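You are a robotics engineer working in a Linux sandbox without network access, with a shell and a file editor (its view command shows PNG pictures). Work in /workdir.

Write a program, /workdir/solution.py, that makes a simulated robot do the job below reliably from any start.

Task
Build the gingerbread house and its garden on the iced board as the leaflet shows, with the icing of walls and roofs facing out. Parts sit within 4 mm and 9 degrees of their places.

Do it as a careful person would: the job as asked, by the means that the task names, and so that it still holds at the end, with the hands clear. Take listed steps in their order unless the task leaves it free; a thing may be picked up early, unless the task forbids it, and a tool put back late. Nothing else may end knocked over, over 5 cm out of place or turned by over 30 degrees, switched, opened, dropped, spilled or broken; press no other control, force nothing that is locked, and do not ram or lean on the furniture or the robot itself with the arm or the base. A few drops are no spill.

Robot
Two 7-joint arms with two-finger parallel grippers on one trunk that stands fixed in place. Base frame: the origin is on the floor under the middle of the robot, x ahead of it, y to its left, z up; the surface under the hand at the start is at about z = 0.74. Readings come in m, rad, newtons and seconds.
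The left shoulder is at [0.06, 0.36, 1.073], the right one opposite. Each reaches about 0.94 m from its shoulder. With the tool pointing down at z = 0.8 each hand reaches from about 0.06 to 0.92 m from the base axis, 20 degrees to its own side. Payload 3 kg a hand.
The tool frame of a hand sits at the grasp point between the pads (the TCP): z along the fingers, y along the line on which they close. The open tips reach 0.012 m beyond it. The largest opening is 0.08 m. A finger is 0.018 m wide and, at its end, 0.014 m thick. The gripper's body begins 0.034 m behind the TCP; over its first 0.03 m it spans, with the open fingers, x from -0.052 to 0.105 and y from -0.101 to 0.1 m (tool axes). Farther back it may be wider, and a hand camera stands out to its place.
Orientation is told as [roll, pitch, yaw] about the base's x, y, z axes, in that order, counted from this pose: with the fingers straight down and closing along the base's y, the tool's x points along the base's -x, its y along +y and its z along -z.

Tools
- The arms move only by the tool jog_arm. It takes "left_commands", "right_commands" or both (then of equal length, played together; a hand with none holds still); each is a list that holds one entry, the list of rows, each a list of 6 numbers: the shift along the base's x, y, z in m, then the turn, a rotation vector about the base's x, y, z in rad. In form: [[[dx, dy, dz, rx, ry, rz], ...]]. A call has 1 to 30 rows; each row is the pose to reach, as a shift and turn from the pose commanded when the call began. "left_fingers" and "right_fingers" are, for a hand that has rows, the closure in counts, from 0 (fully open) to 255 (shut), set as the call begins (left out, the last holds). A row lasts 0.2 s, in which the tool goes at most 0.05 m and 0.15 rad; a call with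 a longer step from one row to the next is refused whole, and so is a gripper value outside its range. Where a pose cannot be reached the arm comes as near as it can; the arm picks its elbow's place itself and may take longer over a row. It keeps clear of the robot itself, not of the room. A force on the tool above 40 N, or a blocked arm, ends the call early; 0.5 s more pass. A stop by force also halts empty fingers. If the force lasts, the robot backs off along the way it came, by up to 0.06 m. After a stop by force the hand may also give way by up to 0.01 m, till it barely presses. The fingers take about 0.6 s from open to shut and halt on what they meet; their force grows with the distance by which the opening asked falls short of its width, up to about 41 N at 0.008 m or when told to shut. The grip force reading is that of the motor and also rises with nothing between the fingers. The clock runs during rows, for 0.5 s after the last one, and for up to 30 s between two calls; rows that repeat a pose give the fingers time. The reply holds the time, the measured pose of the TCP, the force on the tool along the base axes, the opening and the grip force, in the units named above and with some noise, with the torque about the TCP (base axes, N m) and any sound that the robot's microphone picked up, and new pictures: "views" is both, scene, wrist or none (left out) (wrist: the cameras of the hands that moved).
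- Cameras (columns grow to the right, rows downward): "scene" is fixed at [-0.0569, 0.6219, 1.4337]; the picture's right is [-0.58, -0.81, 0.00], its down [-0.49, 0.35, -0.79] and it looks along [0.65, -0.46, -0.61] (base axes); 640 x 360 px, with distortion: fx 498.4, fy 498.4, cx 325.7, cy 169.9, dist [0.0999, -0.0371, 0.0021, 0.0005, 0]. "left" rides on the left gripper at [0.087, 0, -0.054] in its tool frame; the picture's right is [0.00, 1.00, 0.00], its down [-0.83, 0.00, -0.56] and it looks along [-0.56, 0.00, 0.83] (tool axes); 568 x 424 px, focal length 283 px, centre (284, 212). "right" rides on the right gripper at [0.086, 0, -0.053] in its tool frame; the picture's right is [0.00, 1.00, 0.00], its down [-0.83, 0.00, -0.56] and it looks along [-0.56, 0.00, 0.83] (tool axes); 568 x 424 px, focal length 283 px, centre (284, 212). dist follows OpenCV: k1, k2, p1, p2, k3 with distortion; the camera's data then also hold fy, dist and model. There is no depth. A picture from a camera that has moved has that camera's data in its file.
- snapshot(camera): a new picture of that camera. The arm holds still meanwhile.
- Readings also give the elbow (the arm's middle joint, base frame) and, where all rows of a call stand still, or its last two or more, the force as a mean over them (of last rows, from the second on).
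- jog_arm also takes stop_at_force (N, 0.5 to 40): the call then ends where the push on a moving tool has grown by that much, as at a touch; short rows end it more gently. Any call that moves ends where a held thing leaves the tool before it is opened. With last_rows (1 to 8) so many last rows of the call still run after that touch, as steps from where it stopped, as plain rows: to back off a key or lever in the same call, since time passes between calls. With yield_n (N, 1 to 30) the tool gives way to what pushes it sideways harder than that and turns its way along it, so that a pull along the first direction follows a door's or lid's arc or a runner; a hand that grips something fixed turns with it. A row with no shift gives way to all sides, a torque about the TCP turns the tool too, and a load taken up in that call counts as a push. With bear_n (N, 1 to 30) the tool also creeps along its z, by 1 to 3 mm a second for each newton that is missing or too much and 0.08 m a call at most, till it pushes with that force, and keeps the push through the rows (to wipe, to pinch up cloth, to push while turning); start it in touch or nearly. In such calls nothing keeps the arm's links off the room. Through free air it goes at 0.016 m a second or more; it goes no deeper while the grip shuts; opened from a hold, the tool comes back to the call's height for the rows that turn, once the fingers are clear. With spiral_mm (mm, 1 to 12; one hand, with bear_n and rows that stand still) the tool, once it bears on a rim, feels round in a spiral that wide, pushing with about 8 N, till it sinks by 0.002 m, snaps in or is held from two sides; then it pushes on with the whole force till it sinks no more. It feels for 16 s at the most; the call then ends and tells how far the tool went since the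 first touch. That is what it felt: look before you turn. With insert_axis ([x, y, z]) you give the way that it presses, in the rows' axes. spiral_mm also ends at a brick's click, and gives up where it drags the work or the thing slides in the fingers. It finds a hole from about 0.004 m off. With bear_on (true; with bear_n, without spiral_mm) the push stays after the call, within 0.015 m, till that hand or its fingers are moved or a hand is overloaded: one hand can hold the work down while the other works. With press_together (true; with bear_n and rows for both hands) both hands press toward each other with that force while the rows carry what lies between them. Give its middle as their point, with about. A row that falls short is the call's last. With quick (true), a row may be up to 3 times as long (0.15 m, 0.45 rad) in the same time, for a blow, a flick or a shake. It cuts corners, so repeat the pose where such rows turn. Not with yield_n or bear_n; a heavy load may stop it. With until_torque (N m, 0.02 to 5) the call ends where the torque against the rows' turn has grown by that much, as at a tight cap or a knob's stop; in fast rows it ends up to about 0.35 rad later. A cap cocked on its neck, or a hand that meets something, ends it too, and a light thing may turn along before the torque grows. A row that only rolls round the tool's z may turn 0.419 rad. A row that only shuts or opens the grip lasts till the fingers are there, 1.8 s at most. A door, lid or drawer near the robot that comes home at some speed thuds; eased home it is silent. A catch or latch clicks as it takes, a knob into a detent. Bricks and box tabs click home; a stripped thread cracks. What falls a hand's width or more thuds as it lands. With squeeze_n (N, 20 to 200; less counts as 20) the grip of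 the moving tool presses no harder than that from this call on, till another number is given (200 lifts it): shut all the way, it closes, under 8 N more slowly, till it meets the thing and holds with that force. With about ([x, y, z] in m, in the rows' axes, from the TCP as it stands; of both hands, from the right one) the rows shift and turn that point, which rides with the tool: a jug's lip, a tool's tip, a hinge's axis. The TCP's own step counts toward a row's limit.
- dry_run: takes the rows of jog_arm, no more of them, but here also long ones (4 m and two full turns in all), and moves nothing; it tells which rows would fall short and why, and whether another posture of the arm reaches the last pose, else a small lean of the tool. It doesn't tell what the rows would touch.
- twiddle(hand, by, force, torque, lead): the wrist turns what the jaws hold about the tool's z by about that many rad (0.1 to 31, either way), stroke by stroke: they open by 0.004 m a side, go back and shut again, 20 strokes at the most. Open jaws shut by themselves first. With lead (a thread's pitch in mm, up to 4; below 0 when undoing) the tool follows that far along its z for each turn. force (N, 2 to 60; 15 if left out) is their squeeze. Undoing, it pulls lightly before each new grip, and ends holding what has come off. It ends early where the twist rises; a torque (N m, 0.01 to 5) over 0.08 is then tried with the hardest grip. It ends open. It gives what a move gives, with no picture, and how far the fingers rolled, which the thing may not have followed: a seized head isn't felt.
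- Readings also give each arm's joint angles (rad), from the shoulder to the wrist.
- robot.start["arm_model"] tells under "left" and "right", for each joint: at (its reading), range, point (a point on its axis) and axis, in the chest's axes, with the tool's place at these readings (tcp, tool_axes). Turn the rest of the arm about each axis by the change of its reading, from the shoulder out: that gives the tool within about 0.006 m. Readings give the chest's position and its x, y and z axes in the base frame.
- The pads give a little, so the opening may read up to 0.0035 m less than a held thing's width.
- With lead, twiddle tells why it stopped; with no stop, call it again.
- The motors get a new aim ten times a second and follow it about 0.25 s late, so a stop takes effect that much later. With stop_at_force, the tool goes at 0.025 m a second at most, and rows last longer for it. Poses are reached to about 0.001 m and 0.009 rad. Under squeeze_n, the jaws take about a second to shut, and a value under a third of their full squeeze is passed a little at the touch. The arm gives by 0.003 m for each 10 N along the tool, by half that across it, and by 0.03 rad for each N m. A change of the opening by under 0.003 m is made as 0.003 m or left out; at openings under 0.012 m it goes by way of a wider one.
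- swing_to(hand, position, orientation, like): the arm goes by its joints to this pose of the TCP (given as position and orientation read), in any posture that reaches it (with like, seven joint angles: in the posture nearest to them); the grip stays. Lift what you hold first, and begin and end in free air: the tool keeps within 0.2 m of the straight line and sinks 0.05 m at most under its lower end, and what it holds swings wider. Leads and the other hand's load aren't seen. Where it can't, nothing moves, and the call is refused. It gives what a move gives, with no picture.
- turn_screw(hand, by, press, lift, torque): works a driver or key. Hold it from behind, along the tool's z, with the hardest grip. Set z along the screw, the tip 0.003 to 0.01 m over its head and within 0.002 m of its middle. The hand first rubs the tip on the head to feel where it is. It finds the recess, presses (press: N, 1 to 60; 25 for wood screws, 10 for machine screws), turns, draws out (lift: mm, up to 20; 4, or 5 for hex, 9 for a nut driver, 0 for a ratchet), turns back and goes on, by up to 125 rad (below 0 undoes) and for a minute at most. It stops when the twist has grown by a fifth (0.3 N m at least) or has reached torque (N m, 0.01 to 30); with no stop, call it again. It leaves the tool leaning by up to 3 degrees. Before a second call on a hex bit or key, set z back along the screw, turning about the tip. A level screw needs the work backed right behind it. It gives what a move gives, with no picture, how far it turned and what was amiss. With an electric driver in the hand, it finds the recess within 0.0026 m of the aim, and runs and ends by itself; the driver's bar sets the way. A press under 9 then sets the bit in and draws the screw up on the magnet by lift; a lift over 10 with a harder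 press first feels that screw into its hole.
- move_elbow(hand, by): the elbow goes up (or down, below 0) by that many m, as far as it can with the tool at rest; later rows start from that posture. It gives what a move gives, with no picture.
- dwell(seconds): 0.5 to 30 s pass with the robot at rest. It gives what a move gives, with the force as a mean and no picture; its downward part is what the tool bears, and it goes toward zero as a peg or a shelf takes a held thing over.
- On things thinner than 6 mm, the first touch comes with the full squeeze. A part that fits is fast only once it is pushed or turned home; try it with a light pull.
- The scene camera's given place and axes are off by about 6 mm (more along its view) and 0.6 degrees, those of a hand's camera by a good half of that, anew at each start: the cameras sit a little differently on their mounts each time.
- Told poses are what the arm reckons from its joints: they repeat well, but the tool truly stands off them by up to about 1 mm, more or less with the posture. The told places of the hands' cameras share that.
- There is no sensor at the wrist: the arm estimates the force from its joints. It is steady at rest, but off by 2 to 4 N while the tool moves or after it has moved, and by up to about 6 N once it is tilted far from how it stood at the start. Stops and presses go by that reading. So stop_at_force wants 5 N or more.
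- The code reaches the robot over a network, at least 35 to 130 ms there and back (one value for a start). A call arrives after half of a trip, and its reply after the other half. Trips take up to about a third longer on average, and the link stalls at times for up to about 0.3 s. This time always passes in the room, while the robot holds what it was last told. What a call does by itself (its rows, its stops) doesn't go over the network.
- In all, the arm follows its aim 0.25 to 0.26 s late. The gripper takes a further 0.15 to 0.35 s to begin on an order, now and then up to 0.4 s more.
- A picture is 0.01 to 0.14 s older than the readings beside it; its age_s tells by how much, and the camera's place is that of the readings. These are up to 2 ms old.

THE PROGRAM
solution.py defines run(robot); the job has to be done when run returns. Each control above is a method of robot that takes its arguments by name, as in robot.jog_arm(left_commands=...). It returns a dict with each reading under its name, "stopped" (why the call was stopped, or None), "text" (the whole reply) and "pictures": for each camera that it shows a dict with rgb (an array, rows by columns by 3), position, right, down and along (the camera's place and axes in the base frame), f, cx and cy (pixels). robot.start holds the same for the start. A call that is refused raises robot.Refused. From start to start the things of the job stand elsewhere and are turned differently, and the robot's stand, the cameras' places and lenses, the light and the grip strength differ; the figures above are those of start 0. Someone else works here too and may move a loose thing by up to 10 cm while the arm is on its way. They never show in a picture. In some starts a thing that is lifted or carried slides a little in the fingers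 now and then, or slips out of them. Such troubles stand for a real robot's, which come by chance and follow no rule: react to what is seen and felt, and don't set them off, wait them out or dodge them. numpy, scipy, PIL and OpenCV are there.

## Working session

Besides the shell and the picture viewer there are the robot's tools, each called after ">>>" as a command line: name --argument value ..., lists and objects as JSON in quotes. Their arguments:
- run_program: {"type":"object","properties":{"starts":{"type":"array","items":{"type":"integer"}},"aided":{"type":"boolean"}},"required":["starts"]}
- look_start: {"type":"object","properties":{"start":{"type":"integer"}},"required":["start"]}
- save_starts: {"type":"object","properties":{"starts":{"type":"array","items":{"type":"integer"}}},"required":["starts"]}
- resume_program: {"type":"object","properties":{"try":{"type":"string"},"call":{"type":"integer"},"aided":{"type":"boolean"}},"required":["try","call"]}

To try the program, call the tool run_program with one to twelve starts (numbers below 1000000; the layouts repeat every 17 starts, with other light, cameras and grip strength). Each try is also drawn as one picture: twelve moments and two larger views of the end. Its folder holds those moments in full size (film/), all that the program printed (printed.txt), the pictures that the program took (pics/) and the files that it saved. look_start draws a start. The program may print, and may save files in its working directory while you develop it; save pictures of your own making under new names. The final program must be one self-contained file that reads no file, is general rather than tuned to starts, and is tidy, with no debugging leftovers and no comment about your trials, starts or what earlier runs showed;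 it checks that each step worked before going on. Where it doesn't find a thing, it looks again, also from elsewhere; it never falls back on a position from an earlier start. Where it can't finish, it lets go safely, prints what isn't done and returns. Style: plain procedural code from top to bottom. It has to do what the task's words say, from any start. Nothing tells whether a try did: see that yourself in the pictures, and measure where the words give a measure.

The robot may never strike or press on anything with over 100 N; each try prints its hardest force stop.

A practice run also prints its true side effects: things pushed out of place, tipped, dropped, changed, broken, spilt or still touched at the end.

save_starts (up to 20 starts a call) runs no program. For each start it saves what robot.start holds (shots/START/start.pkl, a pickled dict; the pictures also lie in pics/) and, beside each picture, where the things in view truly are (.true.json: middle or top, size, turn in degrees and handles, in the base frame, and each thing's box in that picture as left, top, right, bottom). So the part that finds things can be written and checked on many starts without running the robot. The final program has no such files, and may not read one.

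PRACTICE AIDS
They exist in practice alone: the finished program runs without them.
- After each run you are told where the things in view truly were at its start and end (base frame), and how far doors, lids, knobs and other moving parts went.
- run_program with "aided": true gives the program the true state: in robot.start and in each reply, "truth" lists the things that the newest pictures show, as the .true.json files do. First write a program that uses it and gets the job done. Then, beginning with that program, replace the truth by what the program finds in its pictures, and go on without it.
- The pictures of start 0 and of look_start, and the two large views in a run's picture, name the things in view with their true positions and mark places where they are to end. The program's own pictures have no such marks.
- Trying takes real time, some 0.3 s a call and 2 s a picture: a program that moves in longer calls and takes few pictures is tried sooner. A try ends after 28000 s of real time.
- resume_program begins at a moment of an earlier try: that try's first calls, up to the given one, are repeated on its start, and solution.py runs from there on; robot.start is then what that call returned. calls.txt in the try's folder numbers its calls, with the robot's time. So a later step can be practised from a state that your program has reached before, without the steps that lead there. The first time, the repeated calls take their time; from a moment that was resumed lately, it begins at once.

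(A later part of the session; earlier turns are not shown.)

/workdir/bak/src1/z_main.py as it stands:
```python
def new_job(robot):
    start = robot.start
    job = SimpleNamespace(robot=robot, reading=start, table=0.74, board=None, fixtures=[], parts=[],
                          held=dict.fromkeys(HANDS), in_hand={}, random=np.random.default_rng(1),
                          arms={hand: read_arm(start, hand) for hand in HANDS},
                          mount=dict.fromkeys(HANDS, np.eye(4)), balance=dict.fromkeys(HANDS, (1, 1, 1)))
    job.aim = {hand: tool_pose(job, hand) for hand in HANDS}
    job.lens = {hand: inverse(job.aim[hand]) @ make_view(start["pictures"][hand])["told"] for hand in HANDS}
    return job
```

```bash
cd /workdir && cat src/g_plan.py src/h_track.py
```

```text
# ---------------------------------------------------------------------------------------------------
# Choosing grips. A grip is the tool's pose in the part's frame. A stop is a pose of the part in which
# it is taken up or let go. A hold is a hand with a grip, at a stop.
# ---------------------------------------------------------------------------------------------------

STAND_OFF = 55 * MM               # how far back along the fingers a hand waits and looks before it grips
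SPARE = 12 * MM                   # how much wider than the part the fingers open to take it
RELEASE = 7 * MM                  # and to let it go
HOVER = 20 * MM                   # how far a carried part stays above the height from which it goes straight down
AWKWARD = 6                       # the cost from which a part is rather set down and taken anew
PAD = np.stack(np.meshgrid(np.linspace(-8, 8, 7), 0, np.linspace(-9, 9, 7)), -1).reshape(-1, 3) * MM


def tool_frames(closing):
    """The tool's rotations that close along this line, one for each way of coming at it."""
    first = unit(np.cross(closing, (0, 1, 0) if abs(closing[1]) < 0.9 else (1, 0, 0)))
    for angle in np.arange(0, 360, 15) * DEG:
        z = np.cos(angle) * first + np.sin(angle) * np.cross(closing, first)
        for y in (closing, -closing):
            yield np.c_[np.cross(y, z), y, z]


def face_grips(shape):
    """Grips on a plate's two faces, with their widths and costs."""
    solid = shape["solids"][0]
    for rotation in tool_frames(np.array([0.0, 1.0, 0.0])):
        local = (shape["skin"] - shape["middle"]) @ rotation
        for side in np.arange(-7, 8) * 9 * MM:
            strip = local[np.abs(local[:, 0] - side) < 6 * MM, 2]
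            for depth in (2, 7, 13, 20) if len(strip) else ():
                grip = frame(rotation, shape["middle"] + rotation @ (side, 0, strip.min() + depth * MM))
                cover = np.mean(outline_distance(solid, carry(grip, PAD)) < 0)
                if cover > 0.4:
                    yield grip, 6 * MM, 1.5 * (1 - cover) ** 2 + 0.025 * max(13 - depth, 0) + 10 * abs(grip[0, 3])


def pinch_grips(shape):
    """Grips on the shape's pinches, with their widths and costs."""
    for a, b in np.array(shape["pinches"]) * MM:
        on_rim = abs(a[1]) < MM and shape["box"][1, 1] < 4 * MM
        for rotation in tool_frames(unit(b - a)):
            depths = [(0, 3), (0, -1), (0, -4.5)] + [(-5, -5), (5, -5)] * (not on_rim)
            if on_rim and abs(rotation[1, 2]) > 0.6:
                slant = rotation[1, 0] * np.sign(rotation[1, 2])
                lowest = 10.5 * abs(rotation[1, 2]) + 9 * abs(slant)
                side = -6 * np.sign(slant) * (abs(slant) > 0.1)
                depths.append((side, (2.1 - lowest - side * slant) / abs(rotation[1, 2])))
            for side, depth in depths:
                grip = frame(rotation, (a + b) / 2 + rotation @ (side, 0, depth) * MM)
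                lever = np.linalg.norm(np.cross((a + b) / 2 - shape["middle"], rotation[:, 1]))
                yield grip, np.linalg.norm(b - a), 0.8 * on_rim + 0.07 * (3 - depth) + 0.05 * abs(side) + 6 * lever


def grips_of(shape):
    """All grips in which the hand touches the shape with its pads only."""
    if "grips" not in shape:
        own = SimpleNamespace(points=shape["skin"], margins=np.zeros(len(shape["skin"])), table=-1, slabs=())
        options = list(pinch_grips(shape)) + (list(face_grips(shape)) if shape["plate"] else [])
        shape["grips"] = [SimpleNamespace(grip=grip, width=width, cost=cost) for grip, width, cost in options
                          if boxes_clearance(own, grip, hand_boxes(width + 2 * MM), MM) > 0.4 * MM
                          and boxes_clearance(own, grip @ shift(z=-12 * MM), hand_boxes(width + SPARE), 2 * MM) > MM]
    return shape["grips"]


def make_stop(pose, rise, spare, cost=0, up=UP):
    return SimpleNamespace(pose=pose, rise=rise, up=up, lift=(rise + HOVER) * up, spare=spare, cost=cost)


def source_stops(job, part):
    """The poses in which the resting part can be taken. An upright plate may be tipped a little by the fingers."""
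    pose, shape = part["pose"], part["shape"]
    rise = max([10 * MM] + [each["rise"] for each in STEPS if each["kind"] == part["kind"]
                            and np.linalg.norm((job.board["pose"] @ each["pose"] - pose)[:2, 3]) < 0.03])
    if is_round(shape):
        pose = pose @ turn(z=np.arctan2(-pose[2, 0], pose[2, 1]))
        return [make_stop(pose @ twin, rise, SPARE) for twin in shape["twins"]]
    if not (shape["plate"] and pose[2, 2] > 0.93 and pose[2, 3] < job.table + BOARD_HEIGHT - 4 * MM):
        return [make_stop(pose, rise, SPARE)]
    lean = np.arctan2(pose[2, 1], pose[2, 2])
    stops = []
    for angle in np.array([0, -5, 5, -9, 9]) * DEG:
        tipped, change = pose @ turn(x=angle - lean), abs(angle - lean)
        spare = SPARE + 2 * change * shape["box"][1, 2]
        stops.append(make_stop(tipped, rise, spare, 0.1 * abs(angle) / DEG + 0.02 * change / DEG, tipped[:3, 2]))
    return stops


def goal_stops(shape, goal, rise):
    """The poses in which the part may be let go at its goal. A gumdrop may fall the last bit into its hole."""
    falls = (0, 2.5 * MM, 5 * MM) if is_round(shape) else (0,)
    return [make_stop(shifted(goal @ twin, fall * UP), rise - fall, RELEASE, 100 * fall + (k > 0 and shape["plate"]))
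            for k, twin in enumerate(shape["twins"]) for fall in falls]


def waiting_stops(job, part, around):
    """Free places off the board where the part can wait: for a plate, where plates stood in the racks."""
    shape = part["shape"]
    if shape["plate"]:
        poses = [stand @ shift(x=along * MM) @ facing for stand in job.stands for along in (0, -12, 12)
                 for facing in (np.eye(4), ABOUT_FACE)]
    else:
        rest = turn(x=-90 * DEG) if part["kind"] == "roof" else np.eye(4)
        spots = job.random.uniform((-0.14, -0.36, -np.pi), (0.05, 0.36, np.pi), (120, 3))
        poses = np.array([job.board["pose"] @ shift(x, y) @ turn(z=yaw) @ rest for x, y, yaw in spots if abs(y) > 0.18])
        poses[:, 2, 3] += job.table - lowest_corner(shape, poses)
    body = shape["box"][None] + ((0, 0, 10 * MM * shape["plate"]), (0, 0, 0))
    loose = SimpleNamespace(points=around.points, margins=around.margins, table=-1, slabs=around.slabs)
    return [make_stop(pose, 8 * MM * shape["plate"], RELEASE) for pose in poses
            if boxes_clearance(loose, pose, body) > (1.5 if shape["plate"] else 15) * MM]


def near(around, point, radius):
    keep = np.linalg.norm(around.points - point, axis=1) < radius + around.margins
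    keep[0] = True
    return SimpleNamespace(points=around.points[keep], margins=around.margins[keep], table=around.table, slabs=around.slabs)


def stop_clearance(around, tool, width, stop):
    """The hand's clearance where it takes or leaves a part: on its way in and out, and while it lifts the part."""
    wide, shut = hand_boxes(width + stop.spare), hand_boxes(width)
    tests = [(tool @ shift(z=-back), wide) for back in (0, 12 * MM, 30 * MM, STAND_OFF)]
    tests += [(shifted(tool, stop.lift * share), shut) for share in (0.25, 0.6, 1)]
    least = np.inf
    for pose, boxes in tests:
        least = min(least, boxes_clearance(around, pose, boxes, 8 * MM))
        if least < -MM:
            break
    return least


def holds_at(job, hand, grips, stops, around, needed=0.6 * MM):
    """For each of the grips that serves at one of the stops, the best such hold, under the grip's number."""
    tools = (np.array([stop.pose for stop in stops])[:, None] @ np.array([each.grip for each in grips])).reshape(-1, 4, 4)
    at, number = np.divmod(np.arange(len(tools)), len(grips))
    corners = placed_points(tools, hand_boxes(0)[:, BOX_CORNERS, [0, 1, 2]].reshape(-1, 3))
    keep = np.flatnonzero((tools[:, 2, 2] < 0.1) & (corners[..., 2] > floor_height(job, corners) + needed).all(1))
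    cost, joints = np.full(len(tools), np.inf), np.zeros((len(tools), 7))
    joints[keep], strain = solve_joints(job.arms[hand], tools[keep])
    cost[keep] = np.array([stop.cost for stop in stops])[at[keep]] + 0.6 * strain + 0.7 * (1 + tools[keep, 2, 2])
    for moved in (tools @ shift(z=-STAND_OFF), shifted(tools, np.array([stop.lift for stop in stops])[at])):
        keep = np.flatnonzero(np.isfinite(cost))
        cost[keep] += 0.1 * solve_joints(job.arms[hand], moved[keep], joints[keep])[1]
    cost += setbacks_at(job, hand, tools, 15 * MM)
    zones = [near(around, stop.pose[:3, 3], 0.35) for stop in stops]
    balls = link_balls(job.arms[hand], joints)
    holds, tried = {}, np.zeros(len(grips), int)
    for k in np.argsort(cost)[:np.isfinite(cost).sum()]:
        g, stop = number[k], stops[at[k]]
        if g in holds and (cost[k] + grips[g].cost > holds[g].cost or tried[g] > 4):
            continue
        gap = stop_clearance(zones[at[k]], tools[k], grips[g].width, stop)
        if gap > needed and links_clearance(zones[at[k]], balls[k]) > 5 * MM:
            tried[g] += 1
            total = cost[k] + grips[g].cost + 1.5 * (1 - gap / (8 * MM)) ** 3
            if g not in holds or total < holds[g].cost:
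                holds[g] = SimpleNamespace(hand=hand, grip=grips[g].grip, width=grips[g].width, cost=total, stop=stop,
                                           joints=joints[k], gap=gap)
    return holds


def hands_fit_together(giver, taker):
    """Whether both hands have room on the part, also while the one comes and the other goes."""
    if giver.grip[:3, 2] @ taker.grip[:3, 2] > 0.6:
        return False
    for still, moving in ((giver, taker), (taker, giver)):
        around = gather(-1, hand_points(still.grip, still.width + SPARE))
        boxes = hand_boxes(moving.width + SPARE)
        for back, needed in ((0, 3 * MM), (0.02, 3 * MM), (STAND_OFF, HANDS_APART + 3 * MM)):
            if boxes_clearance(around, moving.grip @ shift(z=-back), boxes, needed) < needed:
                return False
    return True


def find_meeting(job, part, giver, taker, around):
    """A pose of the part, low over a free place, at which it can pass from one hold to the other."""
    if not hands_fit_together(giver, taker):
        return None
    shape, count = part["shape"], 6000
    poses = np.tile(np.eye(4), (count, 1, 1))
    poses[:, :3, :3] = Rotation.from_quat(job.random.normal(size=(count, 4))).as_matrix()
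    spots = carry(job.board["pose"], job.random.uniform((-0.11, -0.32, 0.04), (0, 0.32, 0.24), (count, 3)))
    poses = shifted(poses, spots) @ shift(*-shape["middle"])
    fingers = {hold.hand: (poses @ hold.grip)[:, :3, 2] for hold in (giver, taker)}
    keep = (np.maximum(fingers["left"][:, 2], fingers["right"][:, 2]) < 0.25) & (fingers["left"][:, 1] < fingers["right"][:, 1])
    poses, spots = poses[keep], spots[keep]
    standing = around.points[around.points[:, 2] > job.table + BOARD_HEIGHT + 4 * MM][::20]
    crowd = np.exp(-np.sum((spots[:, None, :2] - standing[:, :2]) ** 2, 2) / 0.07 ** 2).max(1, initial=0)
    cost, balls = 4 * (spots[:, 2] - job.table) + crowd, {}
    for hold in (giver, taker):
        joints, strain = solve_joints(job.arms[hold.hand], poses @ hold.grip)
        cost += strain + 0.3 * (1 + fingers[hold.hand][keep, 2])
        cost += 0.3 * solve_joints(job.arms[hold.hand], poses @ hold.grip @ shift(z=-STAND_OFF), joints)[1]
        balls[hold.hand] = link_balls(job.arms[hold.hand], joints)
    for k in np.argsort(cost)[:min(np.isfinite(cost).sum(), 60)]:
        gaps = [boxes_clearance(around, poses[k], shape["box"][None])]
        for hold, other in ((giver, taker), (taker, giver)):
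            tool = poses[k] @ hold.grip
            arm = gather(job.table, [(balls[other.hand][k], LINK_RADIUS + 20 * MM)])
            for zone in (around, arm):
                gaps += [boxes_clearance(zone, tool @ shift(z=-back), hand_boxes(FULL_OPENING)) for back in (0, STAND_OFF)]
                gaps.append(links_clearance(zone, balls[hold.hand][k]))
        if min(gaps) > 20 * MM:
            return poses[k]
    return None


def varied(holds, count):
    """The cheapest of the holds that differ clearly from each other."""
    kept = []
    for hold in sorted(holds, key=lambda each: each.cost):
        if len(kept) < count and not any(
                other.hand == hold.hand and (np.abs(other.grip - hold.grip)[:3] < (0.3, 0.3, 0.3, 14 * MM)).all() for other in kept):
            kept.append(hold)
    return kept


def carrying(job, starts, stops, around, needed=0.6 * MM):
    """The cheapest plan in which one of the holds takes the part to one of the stops, or None."""
    plans = []
    for hand in HANDS:
        own = [hold for hold in starts if hold.hand == hand]
        for number, last in holds_at(job, hand, own, stops, around, needed).items() if own and stops else ():
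            plans.append(SimpleNamespace(first=own[number], last=last, cost=last.cost))
    return min(plans, key=lambda plan: plan.cost, default=None)


def by_way_of_a_rest(job, part, starts, ends, around):
    """The cheapest plan that sets the part down where one of the last holds can take it up, or None."""
    plans = []
    for stop in waiting_stops(job, part, around)[:60]:
        plan = carrying(job, starts, [stop], around)
        again = plan and carrying(job, ends, source_stops(job, dict(part, pose=stop.pose)), around, 2 * MM)
        if again:
            plans.append((plan.cost + again.cost, plan))
    return min(plans, key=lambda pair: pair[0])[1] if plans else None


def by_passing(job, part, starts, ends, around):
    """The cheapest plan that passes the part from one of the first holds to one of the last, or None."""
    pairs = sorted(((a, b) for a in starts for b in ends if a.hand != b.hand), key=lambda pair: pair[0].cost + pair[1].cost)
    for giver, taker in pairs:
        meeting = find_meeting(job, part, giver, taker, around)
        if meeting is not None:
            return SimpleNamespace(first=giver, last=None, taker=taker, meeting=meeting)
    return None


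def by_passing_twice(job, part, starts, ends, around):
    """A plan that passes the part to a hold from which it can be passed back to one of the last holds, or None."""
    for hand in HANDS:
        givers, takers = [[hold for hold in holds if hold.hand == hand][:12] for holds in (starts, ends)]
        between = [SimpleNamespace(hand=OTHER[hand], **vars(each)) for each in grips_of(part["shape"])]
        for middle in varied(between, 200) if givers and takers else ():
            if any(hands_fit_together(giver, middle) for giver in givers) and by_passing(job, part, [middle], takers, around):
                plan = by_passing(job, part, givers, [middle], around)
                if plan:
                    return plan
    return None


def find_plan(job, part, stops):
    """The next leg of the part's way to one of the stops: a first hold, and a last hold or a meeting of the hands."""
    around = surroundings(job, [part])
    grips = grips_of(part["shape"])
    starts = [SimpleNamespace(hand=hand, grip=inverse(job.in_hand[hand]), width=job.width[hand], cost=0)
              for hand in HANDS if job.held[hand] is part]
    needed = -0.5 * MM if starts else 0.6 * MM
    starts = starts or [hold for hand in HANDS for hold in holds_at(job, hand, grips, source_stops(job, part), around).values()]
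    direct = carrying(job, starts, stops, around, needed)
    if not starts or not stops or (direct and direct.cost < AWKWARD):
        return direct
    ends = varied([hold for hand in HANDS for hold in holds_at(job, hand, grips, stops, around).values()], 60)
    starts = varied(starts, 40)
    return (by_way_of_a_rest(job, part, starts, ends, around) or direct or by_passing(job, part, starts, ends, around)
            or by_passing_twice(job, part, starts, ends, around))
# ---------------------------------------------------------------------------------------------------
# Keeping track of the parts
# ---------------------------------------------------------------------------------------------------

SEATED = 3 * MM, 6 * DEG          # how near its place a part has to be seen
WIDE_LOOKS = [(0.04, 0.33, 0, 45, 0.38), (-0.08, 0.36, 0, 80, 0.33), (0.05, 0.38, 75, 48, 0.35),
              (0.17, 0.33, 10, 80, 0.3), (0.07, 0.33, -75, 48, 0.36)]
WIDER_LOOKS = [(-0.1, 0.12, -20, 75, 0.3), (0.15, 0.12, -30, 65, 0.3), (0.1, 0.55, 40, 60, 0.33),
               (-0.1, 0.55, 40, 75, 0.33), (-0.02, 0.3, 130, 60, 0.3)]


def middle_of(part):
    return carry(part["pose"], part["shape"]["middle"])


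def missing_parts(job):
    return [part for part in job.parts if part["pose"] is None]


def parts_near(job, point, radius):
    return [part for part in resting_parts(job) if np.linalg.norm(middle_of(part) - point) < radius + part["shape"]["radius"]]


def nearest_twin(shape, pose, goal):
    """Of all poses that serve as the goal, the one that is turned most like the pose."""
    if is_round(shape):
        relative = inverse(goal) @ pose
        return goal @ turn(z=np.arctan2(relative[1, 0] - relative[0, 1], relative[0, 0] + relative[1, 1]))
    return min((goal @ twin for twin in shape["twins"]), key=lambda twin: gap_between(twin, pose)[1])


def misfit(shape, pose, goal):
    """How far a part's middle is from where it should be, and by what angle the part is turned."""
    centre = shift(*shape["middle"])
    return gap_between(pose @ centre, nearest_twin(shape, pose, goal) @ centre)


def part_in_place(job, step):
    for part in resting_parts(job):
        if part["kind"] == step["kind"]:
            distance, angle = misfit(part["shape"], part["pose"], job.board["pose"] @ step["pose"])
            if distance < SEATED[0] and angle < SEATED[1]:
                return part
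    return None


def on_board(job, view):
    """The view with its camera set right by the board's edges, and the sag: how that moves the hand's tool."""
    spread = np.repeat([0.5 * MM, 0.001], 3)
    seen = fit_pose(BOARD, job.board["pose"], [in_scene(job, view, [job.board])], spread, (4, 3, 2, 2), view["camera"])[0]
    change, tool = job.board["pose"] @ inverse(seen), view["told_tool"][:3, 3]
    return dict(view, camera=change @ view["camera"], sag=carry(change, tool) - tool)


def look_around(job, point, looks=((-70, 42), (0, 80), (15, 42), (90, 50)), distance=0.24):
    """Views of a point from several sides, by the free hands."""
    views = []
    for hand in [hand for hand in HANDS if not job.held[hand]]:
        if not job.held[OTHER[hand]]:
            park(job, OTHER[hand])
        views += [look_at(job, hand, point, SIDE[hand] * heading * DEG, dip * DEG, distance) for heading, dip in looks]
    return [on_board(job, view) for view in views if view]


def look_over_table(job, looks):
    """Views of the table on both sides of the board."""
    views = []
    for hand in [hand for hand in HANDS if not job.held[hand]]:
        for ahead, out, heading, dip, distance in looks:
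            target = np.r_[job.board["pose"][:2, 3] + (ahead, SIDE[hand] * out), job.table + 0.02]
            views.append(look_at(job, hand, target, SIDE[hand] * heading * DEG, dip * DEG, distance))
        park(job, hand)
    return [view for view in views if view]


def review(job, part, views, doubt):
    """Checks a resting part in the views. It gets a new pose if it has moved, and none if it is plainly not there."""
    shape, pose = part["shape"], part["pose"]
    views = best_views([in_scene(job, view, [part]) for view in views], middle_of(part), 6)
    stayed = judged_fit(shape, pose, views, np.repeat([0.3 * MM, 0.005], 3), (2.5, 2, 2))
    if stayed.sureness > SURE or stayed.evidence < 40:
        return
    starts = [pose] + [pose @ turn(x=angle * DEG) for angle in (-12, 12) if shape["plate"]]
    moved = max((refit(job, shape, start, views) for start in starts), key=lambda fit: fit.merit)
    if moved.sureness > max(SURE, stayed.sureness + 0.25) and moved.evidence > 0.7 * stayed.evidence:
        part["pose"] = settled(job, shape, moved.pose)
    elif stayed.sureness < doubt:
        part["pose"] = None


def review_around(job, point, views, doubt=0.08):
    for part in parts_near(job, point, 0.1):
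        review(job, part, views, doubt)


def search_near(job, point, views):
    """Looks for missing parts around a point, in views of it, and checks the other parts there."""
    hints = []
    for doubt, needed in ((0.08, SURE), (0.2, LIKELY)):
        review_around(job, point, views, doubt)
        hints = search_missing(job, views, point, np.array([0.16, 0.16, 0.16]), needed)
    return hints


def find_parts(job, places=()):
    """Looks at the places, and then farther afield, till no part is missing."""
    places, looks = list(places), [WIDE_LOOKS, WIDER_LOOKS]
    for _ in range(10):
        if places:
            place = places.pop(0)
            hints = search_near(job, place, look_around(job, place))
            places += [hint for hint in hints if np.linalg.norm(hint - place) > 0.05][:1]
        elif looks and missing_parts(job):
            job.overview += look_over_table(job, looks.pop(0))
            places = search_table(job)
        if not missing_parts(job):
            break
    job.overview = []


def search_table(job):
    return search_missing(job, job.overview, job.board["pose"][:3, 3] + (0.03, 0, 0), np.array([0.3, 0.7, 0.1]), SURE)


def survey(job):
    """Finds the board, the leaflet, the racks and all parts. The plates in the racks help to calibrate the cameras."""
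    close = find_board(job)
    wide = look_over_table(job, WIDE_LOOKS)
    job.leaflet.update(pose=find_leaflet(job, close + wide[::len(WIDE_LOOKS)]), margin=3 * MM)
    job.overview = wide + close[::3]
    search_table(job)
    job.fixtures += racks_under(job, job.parts)
    calibrate(job, close + wide, [job.board] + [part for part in job.parts if is_racked(job, part)], (4, 3, 3, 2, 2, 2))
    for part in resting_parts(job):
        part["pose"] = settled(job, part["shape"], part["pose"])
    if missing_parts(job):
        find_parts(job, search_table(job))
    job.fixtures[2:] = racks_under(job, job.parts)
    job.overview = []
```

```bash
cd /workdir && cat src/i_work.py src/z_main.py
```

```text
# ---------------------------------------------------------------------------------------------------
# Taking, passing and placing a part
# ---------------------------------------------------------------------------------------------------

ABOVE_MOUTH = 3 * MM              # where a part stops for a last look before it goes in
ABOVE_SEAT = 0.6 * MM             # where it is let go: a part that is pressed down springs over
FEEL = np.array([(0, 0), (0, 1), (0, -1), (1, 0), (-1, 0), (0, 0), (1, 1), (-1, -1), (1, -1), (-1, 1),
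                 (0, 2), (0, -2), (2, 0), (-2, 0)]) * 0.9 * MM


def watch(job, hold, shape, also=None):
    """Aims the free hand's camera at the hold's stop, from another side than the camera of the hand that works there."""
    hand, stop = OTHER[hold.hand], hold.stop
    tool = stop.pose @ hold.grip
    keep_off = []
    for each in [hold] + [also] * (also is not None):
        at = each.stop.pose @ each.grip
        tools = np.array([at, shifted(at, each.stop.lift), at @ shift(z=-STAND_OFF)])
        balls = link_balls(job.arms[each.hand], solve_joints(job.arms[each.hand], tools, np.tile(each.joints, (3, 1)))[0])
        groups = [group for pose in tools for group in hand_points(pose, each.width + each.stop.spare)]
        groups.append((carry(shifted(each.stop.pose, each.stop.lift), shape["skin"]), 15 * MM))
        keep_off.append(gather(job.table, groups + [(balls.reshape(-1, 3), LINK_RADIUS)]))
    target = carry(stop.pose, shape["middle"]) + stop.up * stop.rise / 2
    cameras = cameras_around(target, np.array([0.19, 0.24, 0.3, 0.38]))
    own = unit(target - (tool @ job.lens[hold.hand])[:3, 3])
    cost = 1.5 * (cameras.along @ own) ** 2 + 1.5 * np.abs(np.log(cameras.distance / 0.19)) + 0.1 * np.abs(cameras.roll)
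    cost += np.abs(cameras.dip - 35 * DEG) + shape["plate"] * (1 - np.abs(cameras.along @ stop.pose[:3, 1]))
    points = carry(shifted(stop.pose, stop.up * (stop.rise + ABOVE_MOUTH)), shape["skin"][::7])
    points = np.vstack([points, points - stop.up * stop.rise])
    blockers = [(thing["shape"]["faces"], thing["pose"]) for thing in parts_near(job, target, 0.2)]
    blockers.append(([face for box in hand_boxes(hold.width) for face in box_faces(box)], shifted(tool, stop.up * stop.rise)))
    if not (aim_camera(job, hand, cameras, cost, points, blockers, keep_off) or park(job, hand)):
        raise Trouble(f"the {hand} hand cannot make way")
    job.watching = hand, job.aim[hand], stop.pose


def is_watching(job, hold):
    return (job.watching and job.watching[0] == OTHER[hold.hand] and gap_between(job.watching[2], hold.stop.pose)[0] < 0.01
            and gap_between(job.watching[1], job.aim[job.watching[0]])[0] < 0.01)


def fit_held(job, hand, views):
    """Fits the part that the hand holds. It may have slid and turned between the pads."""
    part, shape = job.held[hand], job.held[hand]["shape"]
    tool = shifted(tool_pose(job, hand), job.sag[hand])
    play = 1 if job.width[hand] < 7 * MM else 3
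    spread = np.array([4 * MM, play * 0.3 * MM, 4 * MM, play * 0.005, 0.07, play * 0.005])
    fit = tracked_fit(job, shape, tool @ job.in_hand[hand], [in_scene(job, view, [part]) for view in views], spread, tool, 20)
    if is_doubtful(fit):
        raise Trouble(f"the {part['kind']} is not seen well in the {hand} hand")
    part["pose"], job.in_hand[hand] = fit.pose, inverse(tool) @ fit.pose


def both_views(job, hand):
    return [on_board(job, take_view(job, each)) for each in (hand, OTHER[hand])]


def measure_held(job, hand):
    """Sees with both cameras where the held part is against the board."""
    views = both_views(job, hand)
    job.sag[hand] = views[0]["sag"]
    fit_held(job, hand, views)


def close_on(job, part, hold, tool):
    """Comes in along the fingers, with care, and shuts them on the part."""
    hand = hold.hand
    stopped = follow(job, hand, [tool @ shift(z=-35 * MM), tool @ shift(z=-15 * MM)], 5 * MM, stop_at_force=TOUCH)
    stopped = stopped or follow(job, hand, [tool], 2 * MM, stop_at_force=TOUCH)
    if stopped and gap_between(job.aim[hand], tool)[0] < 4 * MM:
        stopped = follow(job, hand, [job.aim[hand] @ shift(z=-0.7 * MM)], 2 * MM)
    if not stopped:
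        opening = set_opening(job, hand, 0)
        if -3.5 * MM < opening - hold.width < 2.5 * MM:
            short = (inverse(tool_pose(job, hand)) @ tool)[:3, 3] * (1, 0, 1)
            job.held[hand], job.width[hand], job.sag[hand] = part, hold.width, np.zeros(3)
            job.in_hand[hand] = shifted(inverse(hold.grip), short)
            return
        set_opening(job, hand, hold.width + SPARE)
    follow(job, hand, [tool @ shift(z=-STAND_OFF)], 10 * MM)
    raise Trouble(f"the {hand} hand did not get hold of the {part['kind']}: {stopped or 'wrong width'}")


def approach(job, hold, pose):
    """Takes the hand to where it waits before it grips the part at this pose, with the fingers just wide enough."""
    spare = hold.stop.spare if hasattr(hold, "stop") else SPARE
    travel(job, hold.hand, pose @ hold.grip @ shift(z=-STAND_OFF), min(hold.width + spare, FULL_OPENING))


def take(job, part, hold):
    """Looks at the resting part from close by, grips it and lifts it."""
    hand, stop, shape = hold.hand, hold.stop, part["shape"]
    views = [in_scene(job, take_view(job, hand), [part])]
    spread = np.array([2 * MM, 2 * MM, 0.5 * MM, 0.015, 0.015, 0.03])
    fit = tracked_fit(job, shape, part["pose"], views, spread, shift(*middle_of(part)), 6)
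    if is_doubtful(fit) or misfit(shape, fit.pose, part["pose"])[0] > 5 * MM:
        raise Trouble(f"the {part['kind']} is not where it was")
    change = fit.pose @ inverse(part["pose"])
    if is_round(shape):
        change = shift(*carry(change, middle_of(part)) - middle_of(part))
    part["pose"] = change @ part["pose"]
    if is_racked(job, part):
        job.stands.append(shift(*part["pose"][:2, 3], job.table + RACK_FLOOR) @ turn(z=heading_of(part["pose"])))
    close_on(job, part, hold, change @ stop.pose @ hold.grip)
    stopped = follow(job, hand, [shifted(job.aim[hand], stop.lift)], 5 * MM, stop_at_force=2 * TOUCH)
    if stopped:
        let_go(job, hand)
        raise Trouble(f"the {part['kind']} is stuck: {stopped}")


def let_go(job, hand, spare=RELEASE):
    """Opens the fingers a little, and draws them back."""
    job.held[hand] = None
    set_opening(job, hand, job.width[hand] + spare)
    follow(job, hand, [job.aim[hand] @ shift(z=-STAND_OFF)], 8 * MM)


def set_down(job, hand):
    """Lowers the held part onto a free spot of the table, however it hangs in the fingers, and lets go."""
    part, around = job.held[hand], surroundings(job, other_than=hand)
    corners = carry(job.in_hand[hand], part["shape"]["corners"])
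    room = np.array([[corners.min(0) - 15 * MM, corners.max(0) + (15 * MM, 15 * MM, 0)]])
    depth = max(corners[:, 2].max(), FINGER[0, 1, 2])
    for ahead, out, yaw in job.random.uniform((-0.13, 0.18, -1.5), (0.05, 0.45, 1.5), (150, 3)):
        spot = np.r_[job.board["pose"][:2, 3] + (ahead, SIDE[hand] * out), job.table + depth + 6 * MM]
        tool = frame(turn(z=yaw)[:3, :3] @ FINGERS_DOWN, spot)
        if (boxes_clearance(around, tool, np.concatenate([room, hand_boxes(job.width[hand] + SPARE)])) > 5 * MM
                and try_travel(job, hand, shifted(tool, HOVER * UP))):
            break
    follow(job, hand, [shifted(job.aim[hand], (job.table + depth - job.aim[hand][2, 3]) * UP)], 2 * MM, stop_at_force=TOUCH)
    let_go(job, hand, SPARE)


def hand_over(job, part, giver, taker, meeting):
    """Passes the part from the giving hand to the taker's hold."""
    park(job, taker.hand)
    travel(job, giver, meeting @ inverse(job.in_hand[giver]))
    approach(job, taker, meeting)
    job.sag[giver] = np.zeros(3)
    fit_held(job, giver, [take_view(job, hand) for hand in (giver, taker.hand)])
    if not hands_fit_together(SimpleNamespace(grip=inverse(job.in_hand[giver]), width=job.width[giver]), taker):
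        raise Trouble(f"the {part['kind']} has slid in the {giver} hand")
    close_on(job, part, taker, part["pose"] @ taker.grip)
    let_go(job, giver, SPARE)
    park(job, giver)


def bring_to(job, hand, pose):
    """The tool's pose that brings the held part to this pose. The hand first turns, if that is worth it."""
    part = job.held[hand]
    pose = nearest_twin(part["shape"], part["pose"], pose)
    if gap_between(pose, part["pose"])[1] * part["shape"]["radius"] > 0.4 * MM:
        turned = frame(pose[:3, :3], part["pose"][:3, 3] + 1 * MM * UP) @ inverse(job.in_hand[hand])
        follow(job, hand, [turned], 5 * MM)
    return frame(job.aim[hand][:3, :3], tool_pose(job, hand)[:3, 3] + pose[:3, 3] - part["pose"][:3, 3])


def put(job, part, hold):
    """Carries the part to the hold's stop, sets it in by sight and touch, and lets go."""
    hand, stop, shape = hold.hand, hold.stop, part["shape"]
    travel(job, hand, shifted(stop.pose, stop.lift) @ inverse(job.in_hand[hand]))
    if not is_watching(job, hold):
        watch(job, hold, shape)
    measure_held(job, hand)
    around, drop = surroundings(job, [part]), stop.up * (stop.rise + ABOVE_MOUTH)
    for feel in FEEL @ turn(z=-heading_of(stop.pose))[:2, :3]:
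        if stop_clearance(around, stop.pose @ inverse(job.in_hand[hand]), hold.width, stop) < -1 * MM:
            raise Trouble(f"the {part['kind']} has slid too far in the {hand} hand")
        mouth = shifted(stop.pose, drop + feel)
        for _ in range(3):
            follow(job, hand, [bring_to(job, hand, mouth)], 4 * MM, stop_at_force=TOUCH)
            measure_held(job, hand)
            if corner_gap(shape, part["pose"], mouth) < 2 * MM:
                break
        above = bring_to(job, hand, mouth)
        if follow(job, hand, [above, shifted(above, ABOVE_SEAT * stop.up - drop)], 2 * MM, stop_at_force=TOUCH):
            follow(job, hand, [shifted(job.aim[hand], ABOVE_SEAT * UP)], 2 * MM)
        measure_held(job, hand)
        if corner_gap(shape, part["pose"], stop.pose) < 3.5 * MM:
            let_go(job, hand)
            return
        follow(job, hand, [shifted(above, 2 * MM * stop.up)], 5 * MM, stop_at_force=2 * TOUCH)
    review_around(job, stop.pose[:3, 3], both_views(job, hand))
    raise Trouble(f"the {part['kind']} does not go in")


def corner_gap(shape, pose, goal):
    """The farthest that any corner of the part is from where it should be."""
    corners = [carry(each, shape["corners"]) for each in (pose, nearest_twin(shape, pose, goal))]
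    return np.linalg.norm(corners[0] - corners[1], axis=1).max()


def check_placed(job, part, hand):
    """Sees how the part that was just let go has come to rest, and whether its neighbours have stayed."""
    views = both_views(job, hand)
    fit = tracked_fit(job, part["shape"], part["pose"], [in_scene(job, view, [part]) for view in views],
                      np.repeat([2 * MM, 0.04], 3), shift(*middle_of(part)), 8)
    if is_doubtful(fit):
        raise Trouble(f"the {part['kind']} has not stayed where it was let go")
    part["pose"] = settled(job, part["shape"], fit.pose)
    review_around(job, middle_of(part), views)


def move_part(job, part, plan):
    """Makes one leg of the part's way. Holds and viewpoints that led to trouble are noted as setbacks."""
    hand = plan.first.hand
    try:
        if not job.held[hand]:
            approach(job, plan.first, plan.first.stop.pose)
            if plan.last:
                watch(job, plan.last, part["shape"], plan.first)
            elif not park(job, OTHER[hand]):
                raise Trouble(f"the {OTHER[hand]} hand cannot make way")
            take(job, part, plan.first)
        if plan.last:
            put(job, part, plan.last)
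            check_placed(job, part, hand)
        else:
            hand_over(job, part, hand, plan.taker, plan.meeting)
    except Trouble:
        job.setbacks[hand] += [hold.stop.pose @ hold.grip for hold in (plan.first, plan.last) if hasattr(hold, "stop")]
        job.setbacks[OTHER[hand]].append(job.aim[OTHER[hand]])
        job.watching = None
        raise
# ---------------------------------------------------------------------------------------------------
# The job
# ---------------------------------------------------------------------------------------------------

LEGS = 14                         # how many moves are spent on one step at the most


def new_job(robot):
    """All that the program knows, at the start."""
    def each_hand(make):
        return {hand: make(hand) for hand in HANDS}

    start = robot.start
    job = SimpleNamespace(robot=robot, reading=start, random=np.random.default_rng(1), table=0.74,
                          board=None, leaflet=None, fixtures=[], stands=[], overview=[], watching=None,
                          parts=[dict(kind=step["kind"], shape=SHAPES[step["kind"]], pose=None) for step in STEPS],
                          held=dict.fromkeys(HANDS), in_hand={}, width={}, sag={},
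                          setbacks=each_hand(lambda hand: []), arms=each_hand(lambda hand: read_arm(start, hand)),
                          mount=dict.fromkeys(HANDS, np.eye(4)), offset=dict.fromkeys(HANDS, np.zeros(3)),
                          bias=dict.fromkeys(HANDS, np.zeros(3)), balance=dict.fromkeys(HANDS, (1, 1, 1)))
    job.aim = each_hand(lambda hand: tool_pose(job, hand))
    job.lens = each_hand(lambda hand: inverse(job.aim[hand]) @ make_view(start["pictures"][hand])["told"])
    return job


def goal_on_supports(job, step):
    """The step's goal, shifted toward where the parts that it rests on truly stand."""
    goal = job.board["pose"] @ step["pose"]
    mouth = goal[:3, 3] + step["rise"] * UP / 2
    offsets = [np.zeros(3)]
    for support in [each for each in STEPS if each["name"] in step["rests_on"]]:
        part = part_in_place(job, support)
        meant = nearest_twin(part["shape"], part["pose"], job.board["pose"] @ support["pose"])
        offsets += [carry(part["pose"] @ inverse(meant), mouth) - mouth] * 2
    return shifted(goal, np.mean(offsets, 0) * (1, 1, 0))


def is_stray(job, part):
    """Whether a part lies on the board, but not at or next to a place for its kind."""
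    return floor_height(job, middle_of(part)) > job.table and not any(
        misfit(part["shape"], part["pose"], job.board["pose"] @ step["pose"])[0] < 8 * MM
        for step in STEPS if step["kind"] == part["kind"])


def next_move(job, step):
    """The part to move for this step, and its stops. What lies astray on the board is cleared off first."""
    goal = goal_on_supports(job, step)
    placed = [part_in_place(job, each) for each in STEPS]
    spare = [part for part in resting_parts(job) if not among(part, placed)]
    held = [part for part in job.held.values() if part]
    strays = sorted((part for part in spare if is_stray(job, part)), key=lambda part: -middle_of(part)[2])
    fitting = sorted((part for part in spare if part["kind"] == step["kind"]),
                     key=lambda part: np.linalg.norm(middle_of(part) - goal[:3, 3]))
    if not held + strays + fitting:
        raise Trouble(f"no {step['kind']} was found")
    part = (held + strays + fitting)[0]
    if part["kind"] == step["kind"] and all(stray is part for stray in strays):
        return part, goal_stops(part["shape"], goal, step["rise"])
    return part, waiting_stops(job, part, surroundings(job, [part]))


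def work_on(job, step):
    """One move toward the step. After any trouble the place is looked over again."""
    if missing_parts(job) and not any(job.held.values()):
        find_parts(job, [job.board["pose"][:3, 3]])
    part, stops = next_move(job, step)
    plan = find_plan(job, part, stops)
    try:
        if plan is None:
            empty_hands(job)
            raise Trouble(f"no way was found to move the {part['kind']}")
        move_part(job, part, plan)
    except Trouble as trouble:
        print(f"{step['name']}: {trouble}")
        if not any(job.held.values()):
            place = np.r_[middle_of(part)[:2], floor_height(job, middle_of(part)) + 0.02]
            if isinstance(trouble, Dropped):
                part["pose"] = None
            find_parts(job, [place])


def empty_hands(job):
    for hand in HANDS:
        if job.held[hand]:
            set_down(job, hand)


def clear_hands(job):
    for hand in HANDS + HANDS[:1]:
        park(job, hand)


def open_steps(job):
    return [step for step in STEPS if not part_in_place(job, step)]


def build(job):
    """Works through the leaflet's steps in their order, and goes back to any that has come undone."""
    legs = dict.fromkeys([step["name"] for step in STEPS], 0)
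    looked_over = False
    while True:
        undone = [step["name"] for step in open_steps(job)]
        steps = [step for step in open_steps(job) if legs[step["name"]] < LEGS and not set(step["rests_on"]) & set(undone)]
        if steps:
            legs[steps[0]["name"]] += 1
            looked_over = False
            try:
                work_on(job, steps[0])
            except Trouble as trouble:
                print(f"{steps[0]['name']}: {trouble}")
        elif looked_over:
            return
        else:
            views = look_around(job, job.board["pose"][:3, 3] + 0.03 * UP, ((-80, 35), (-25, 35), (10, 70)), 0.3)
            for part in resting_parts(job):
                review(job, part, views, 0.15)
            if missing_parts(job):
                find_parts(job, [job.board["pose"][:3, 3]])
            looked_over = True


def run(robot):
    job = new_job(robot)
    for stages in ((survey, build), (empty_hands,), (clear_hands,)):
        try:
            for stage in stages:
                stage(job)
        except Trouble as trouble:
            print(trouble)
    undone = [step["name"] for step in (open_steps(job) if job.board else STEPS)]
    print("Not done: " + ", ".join(undone) if undone else "The house and its garden are built.")
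```

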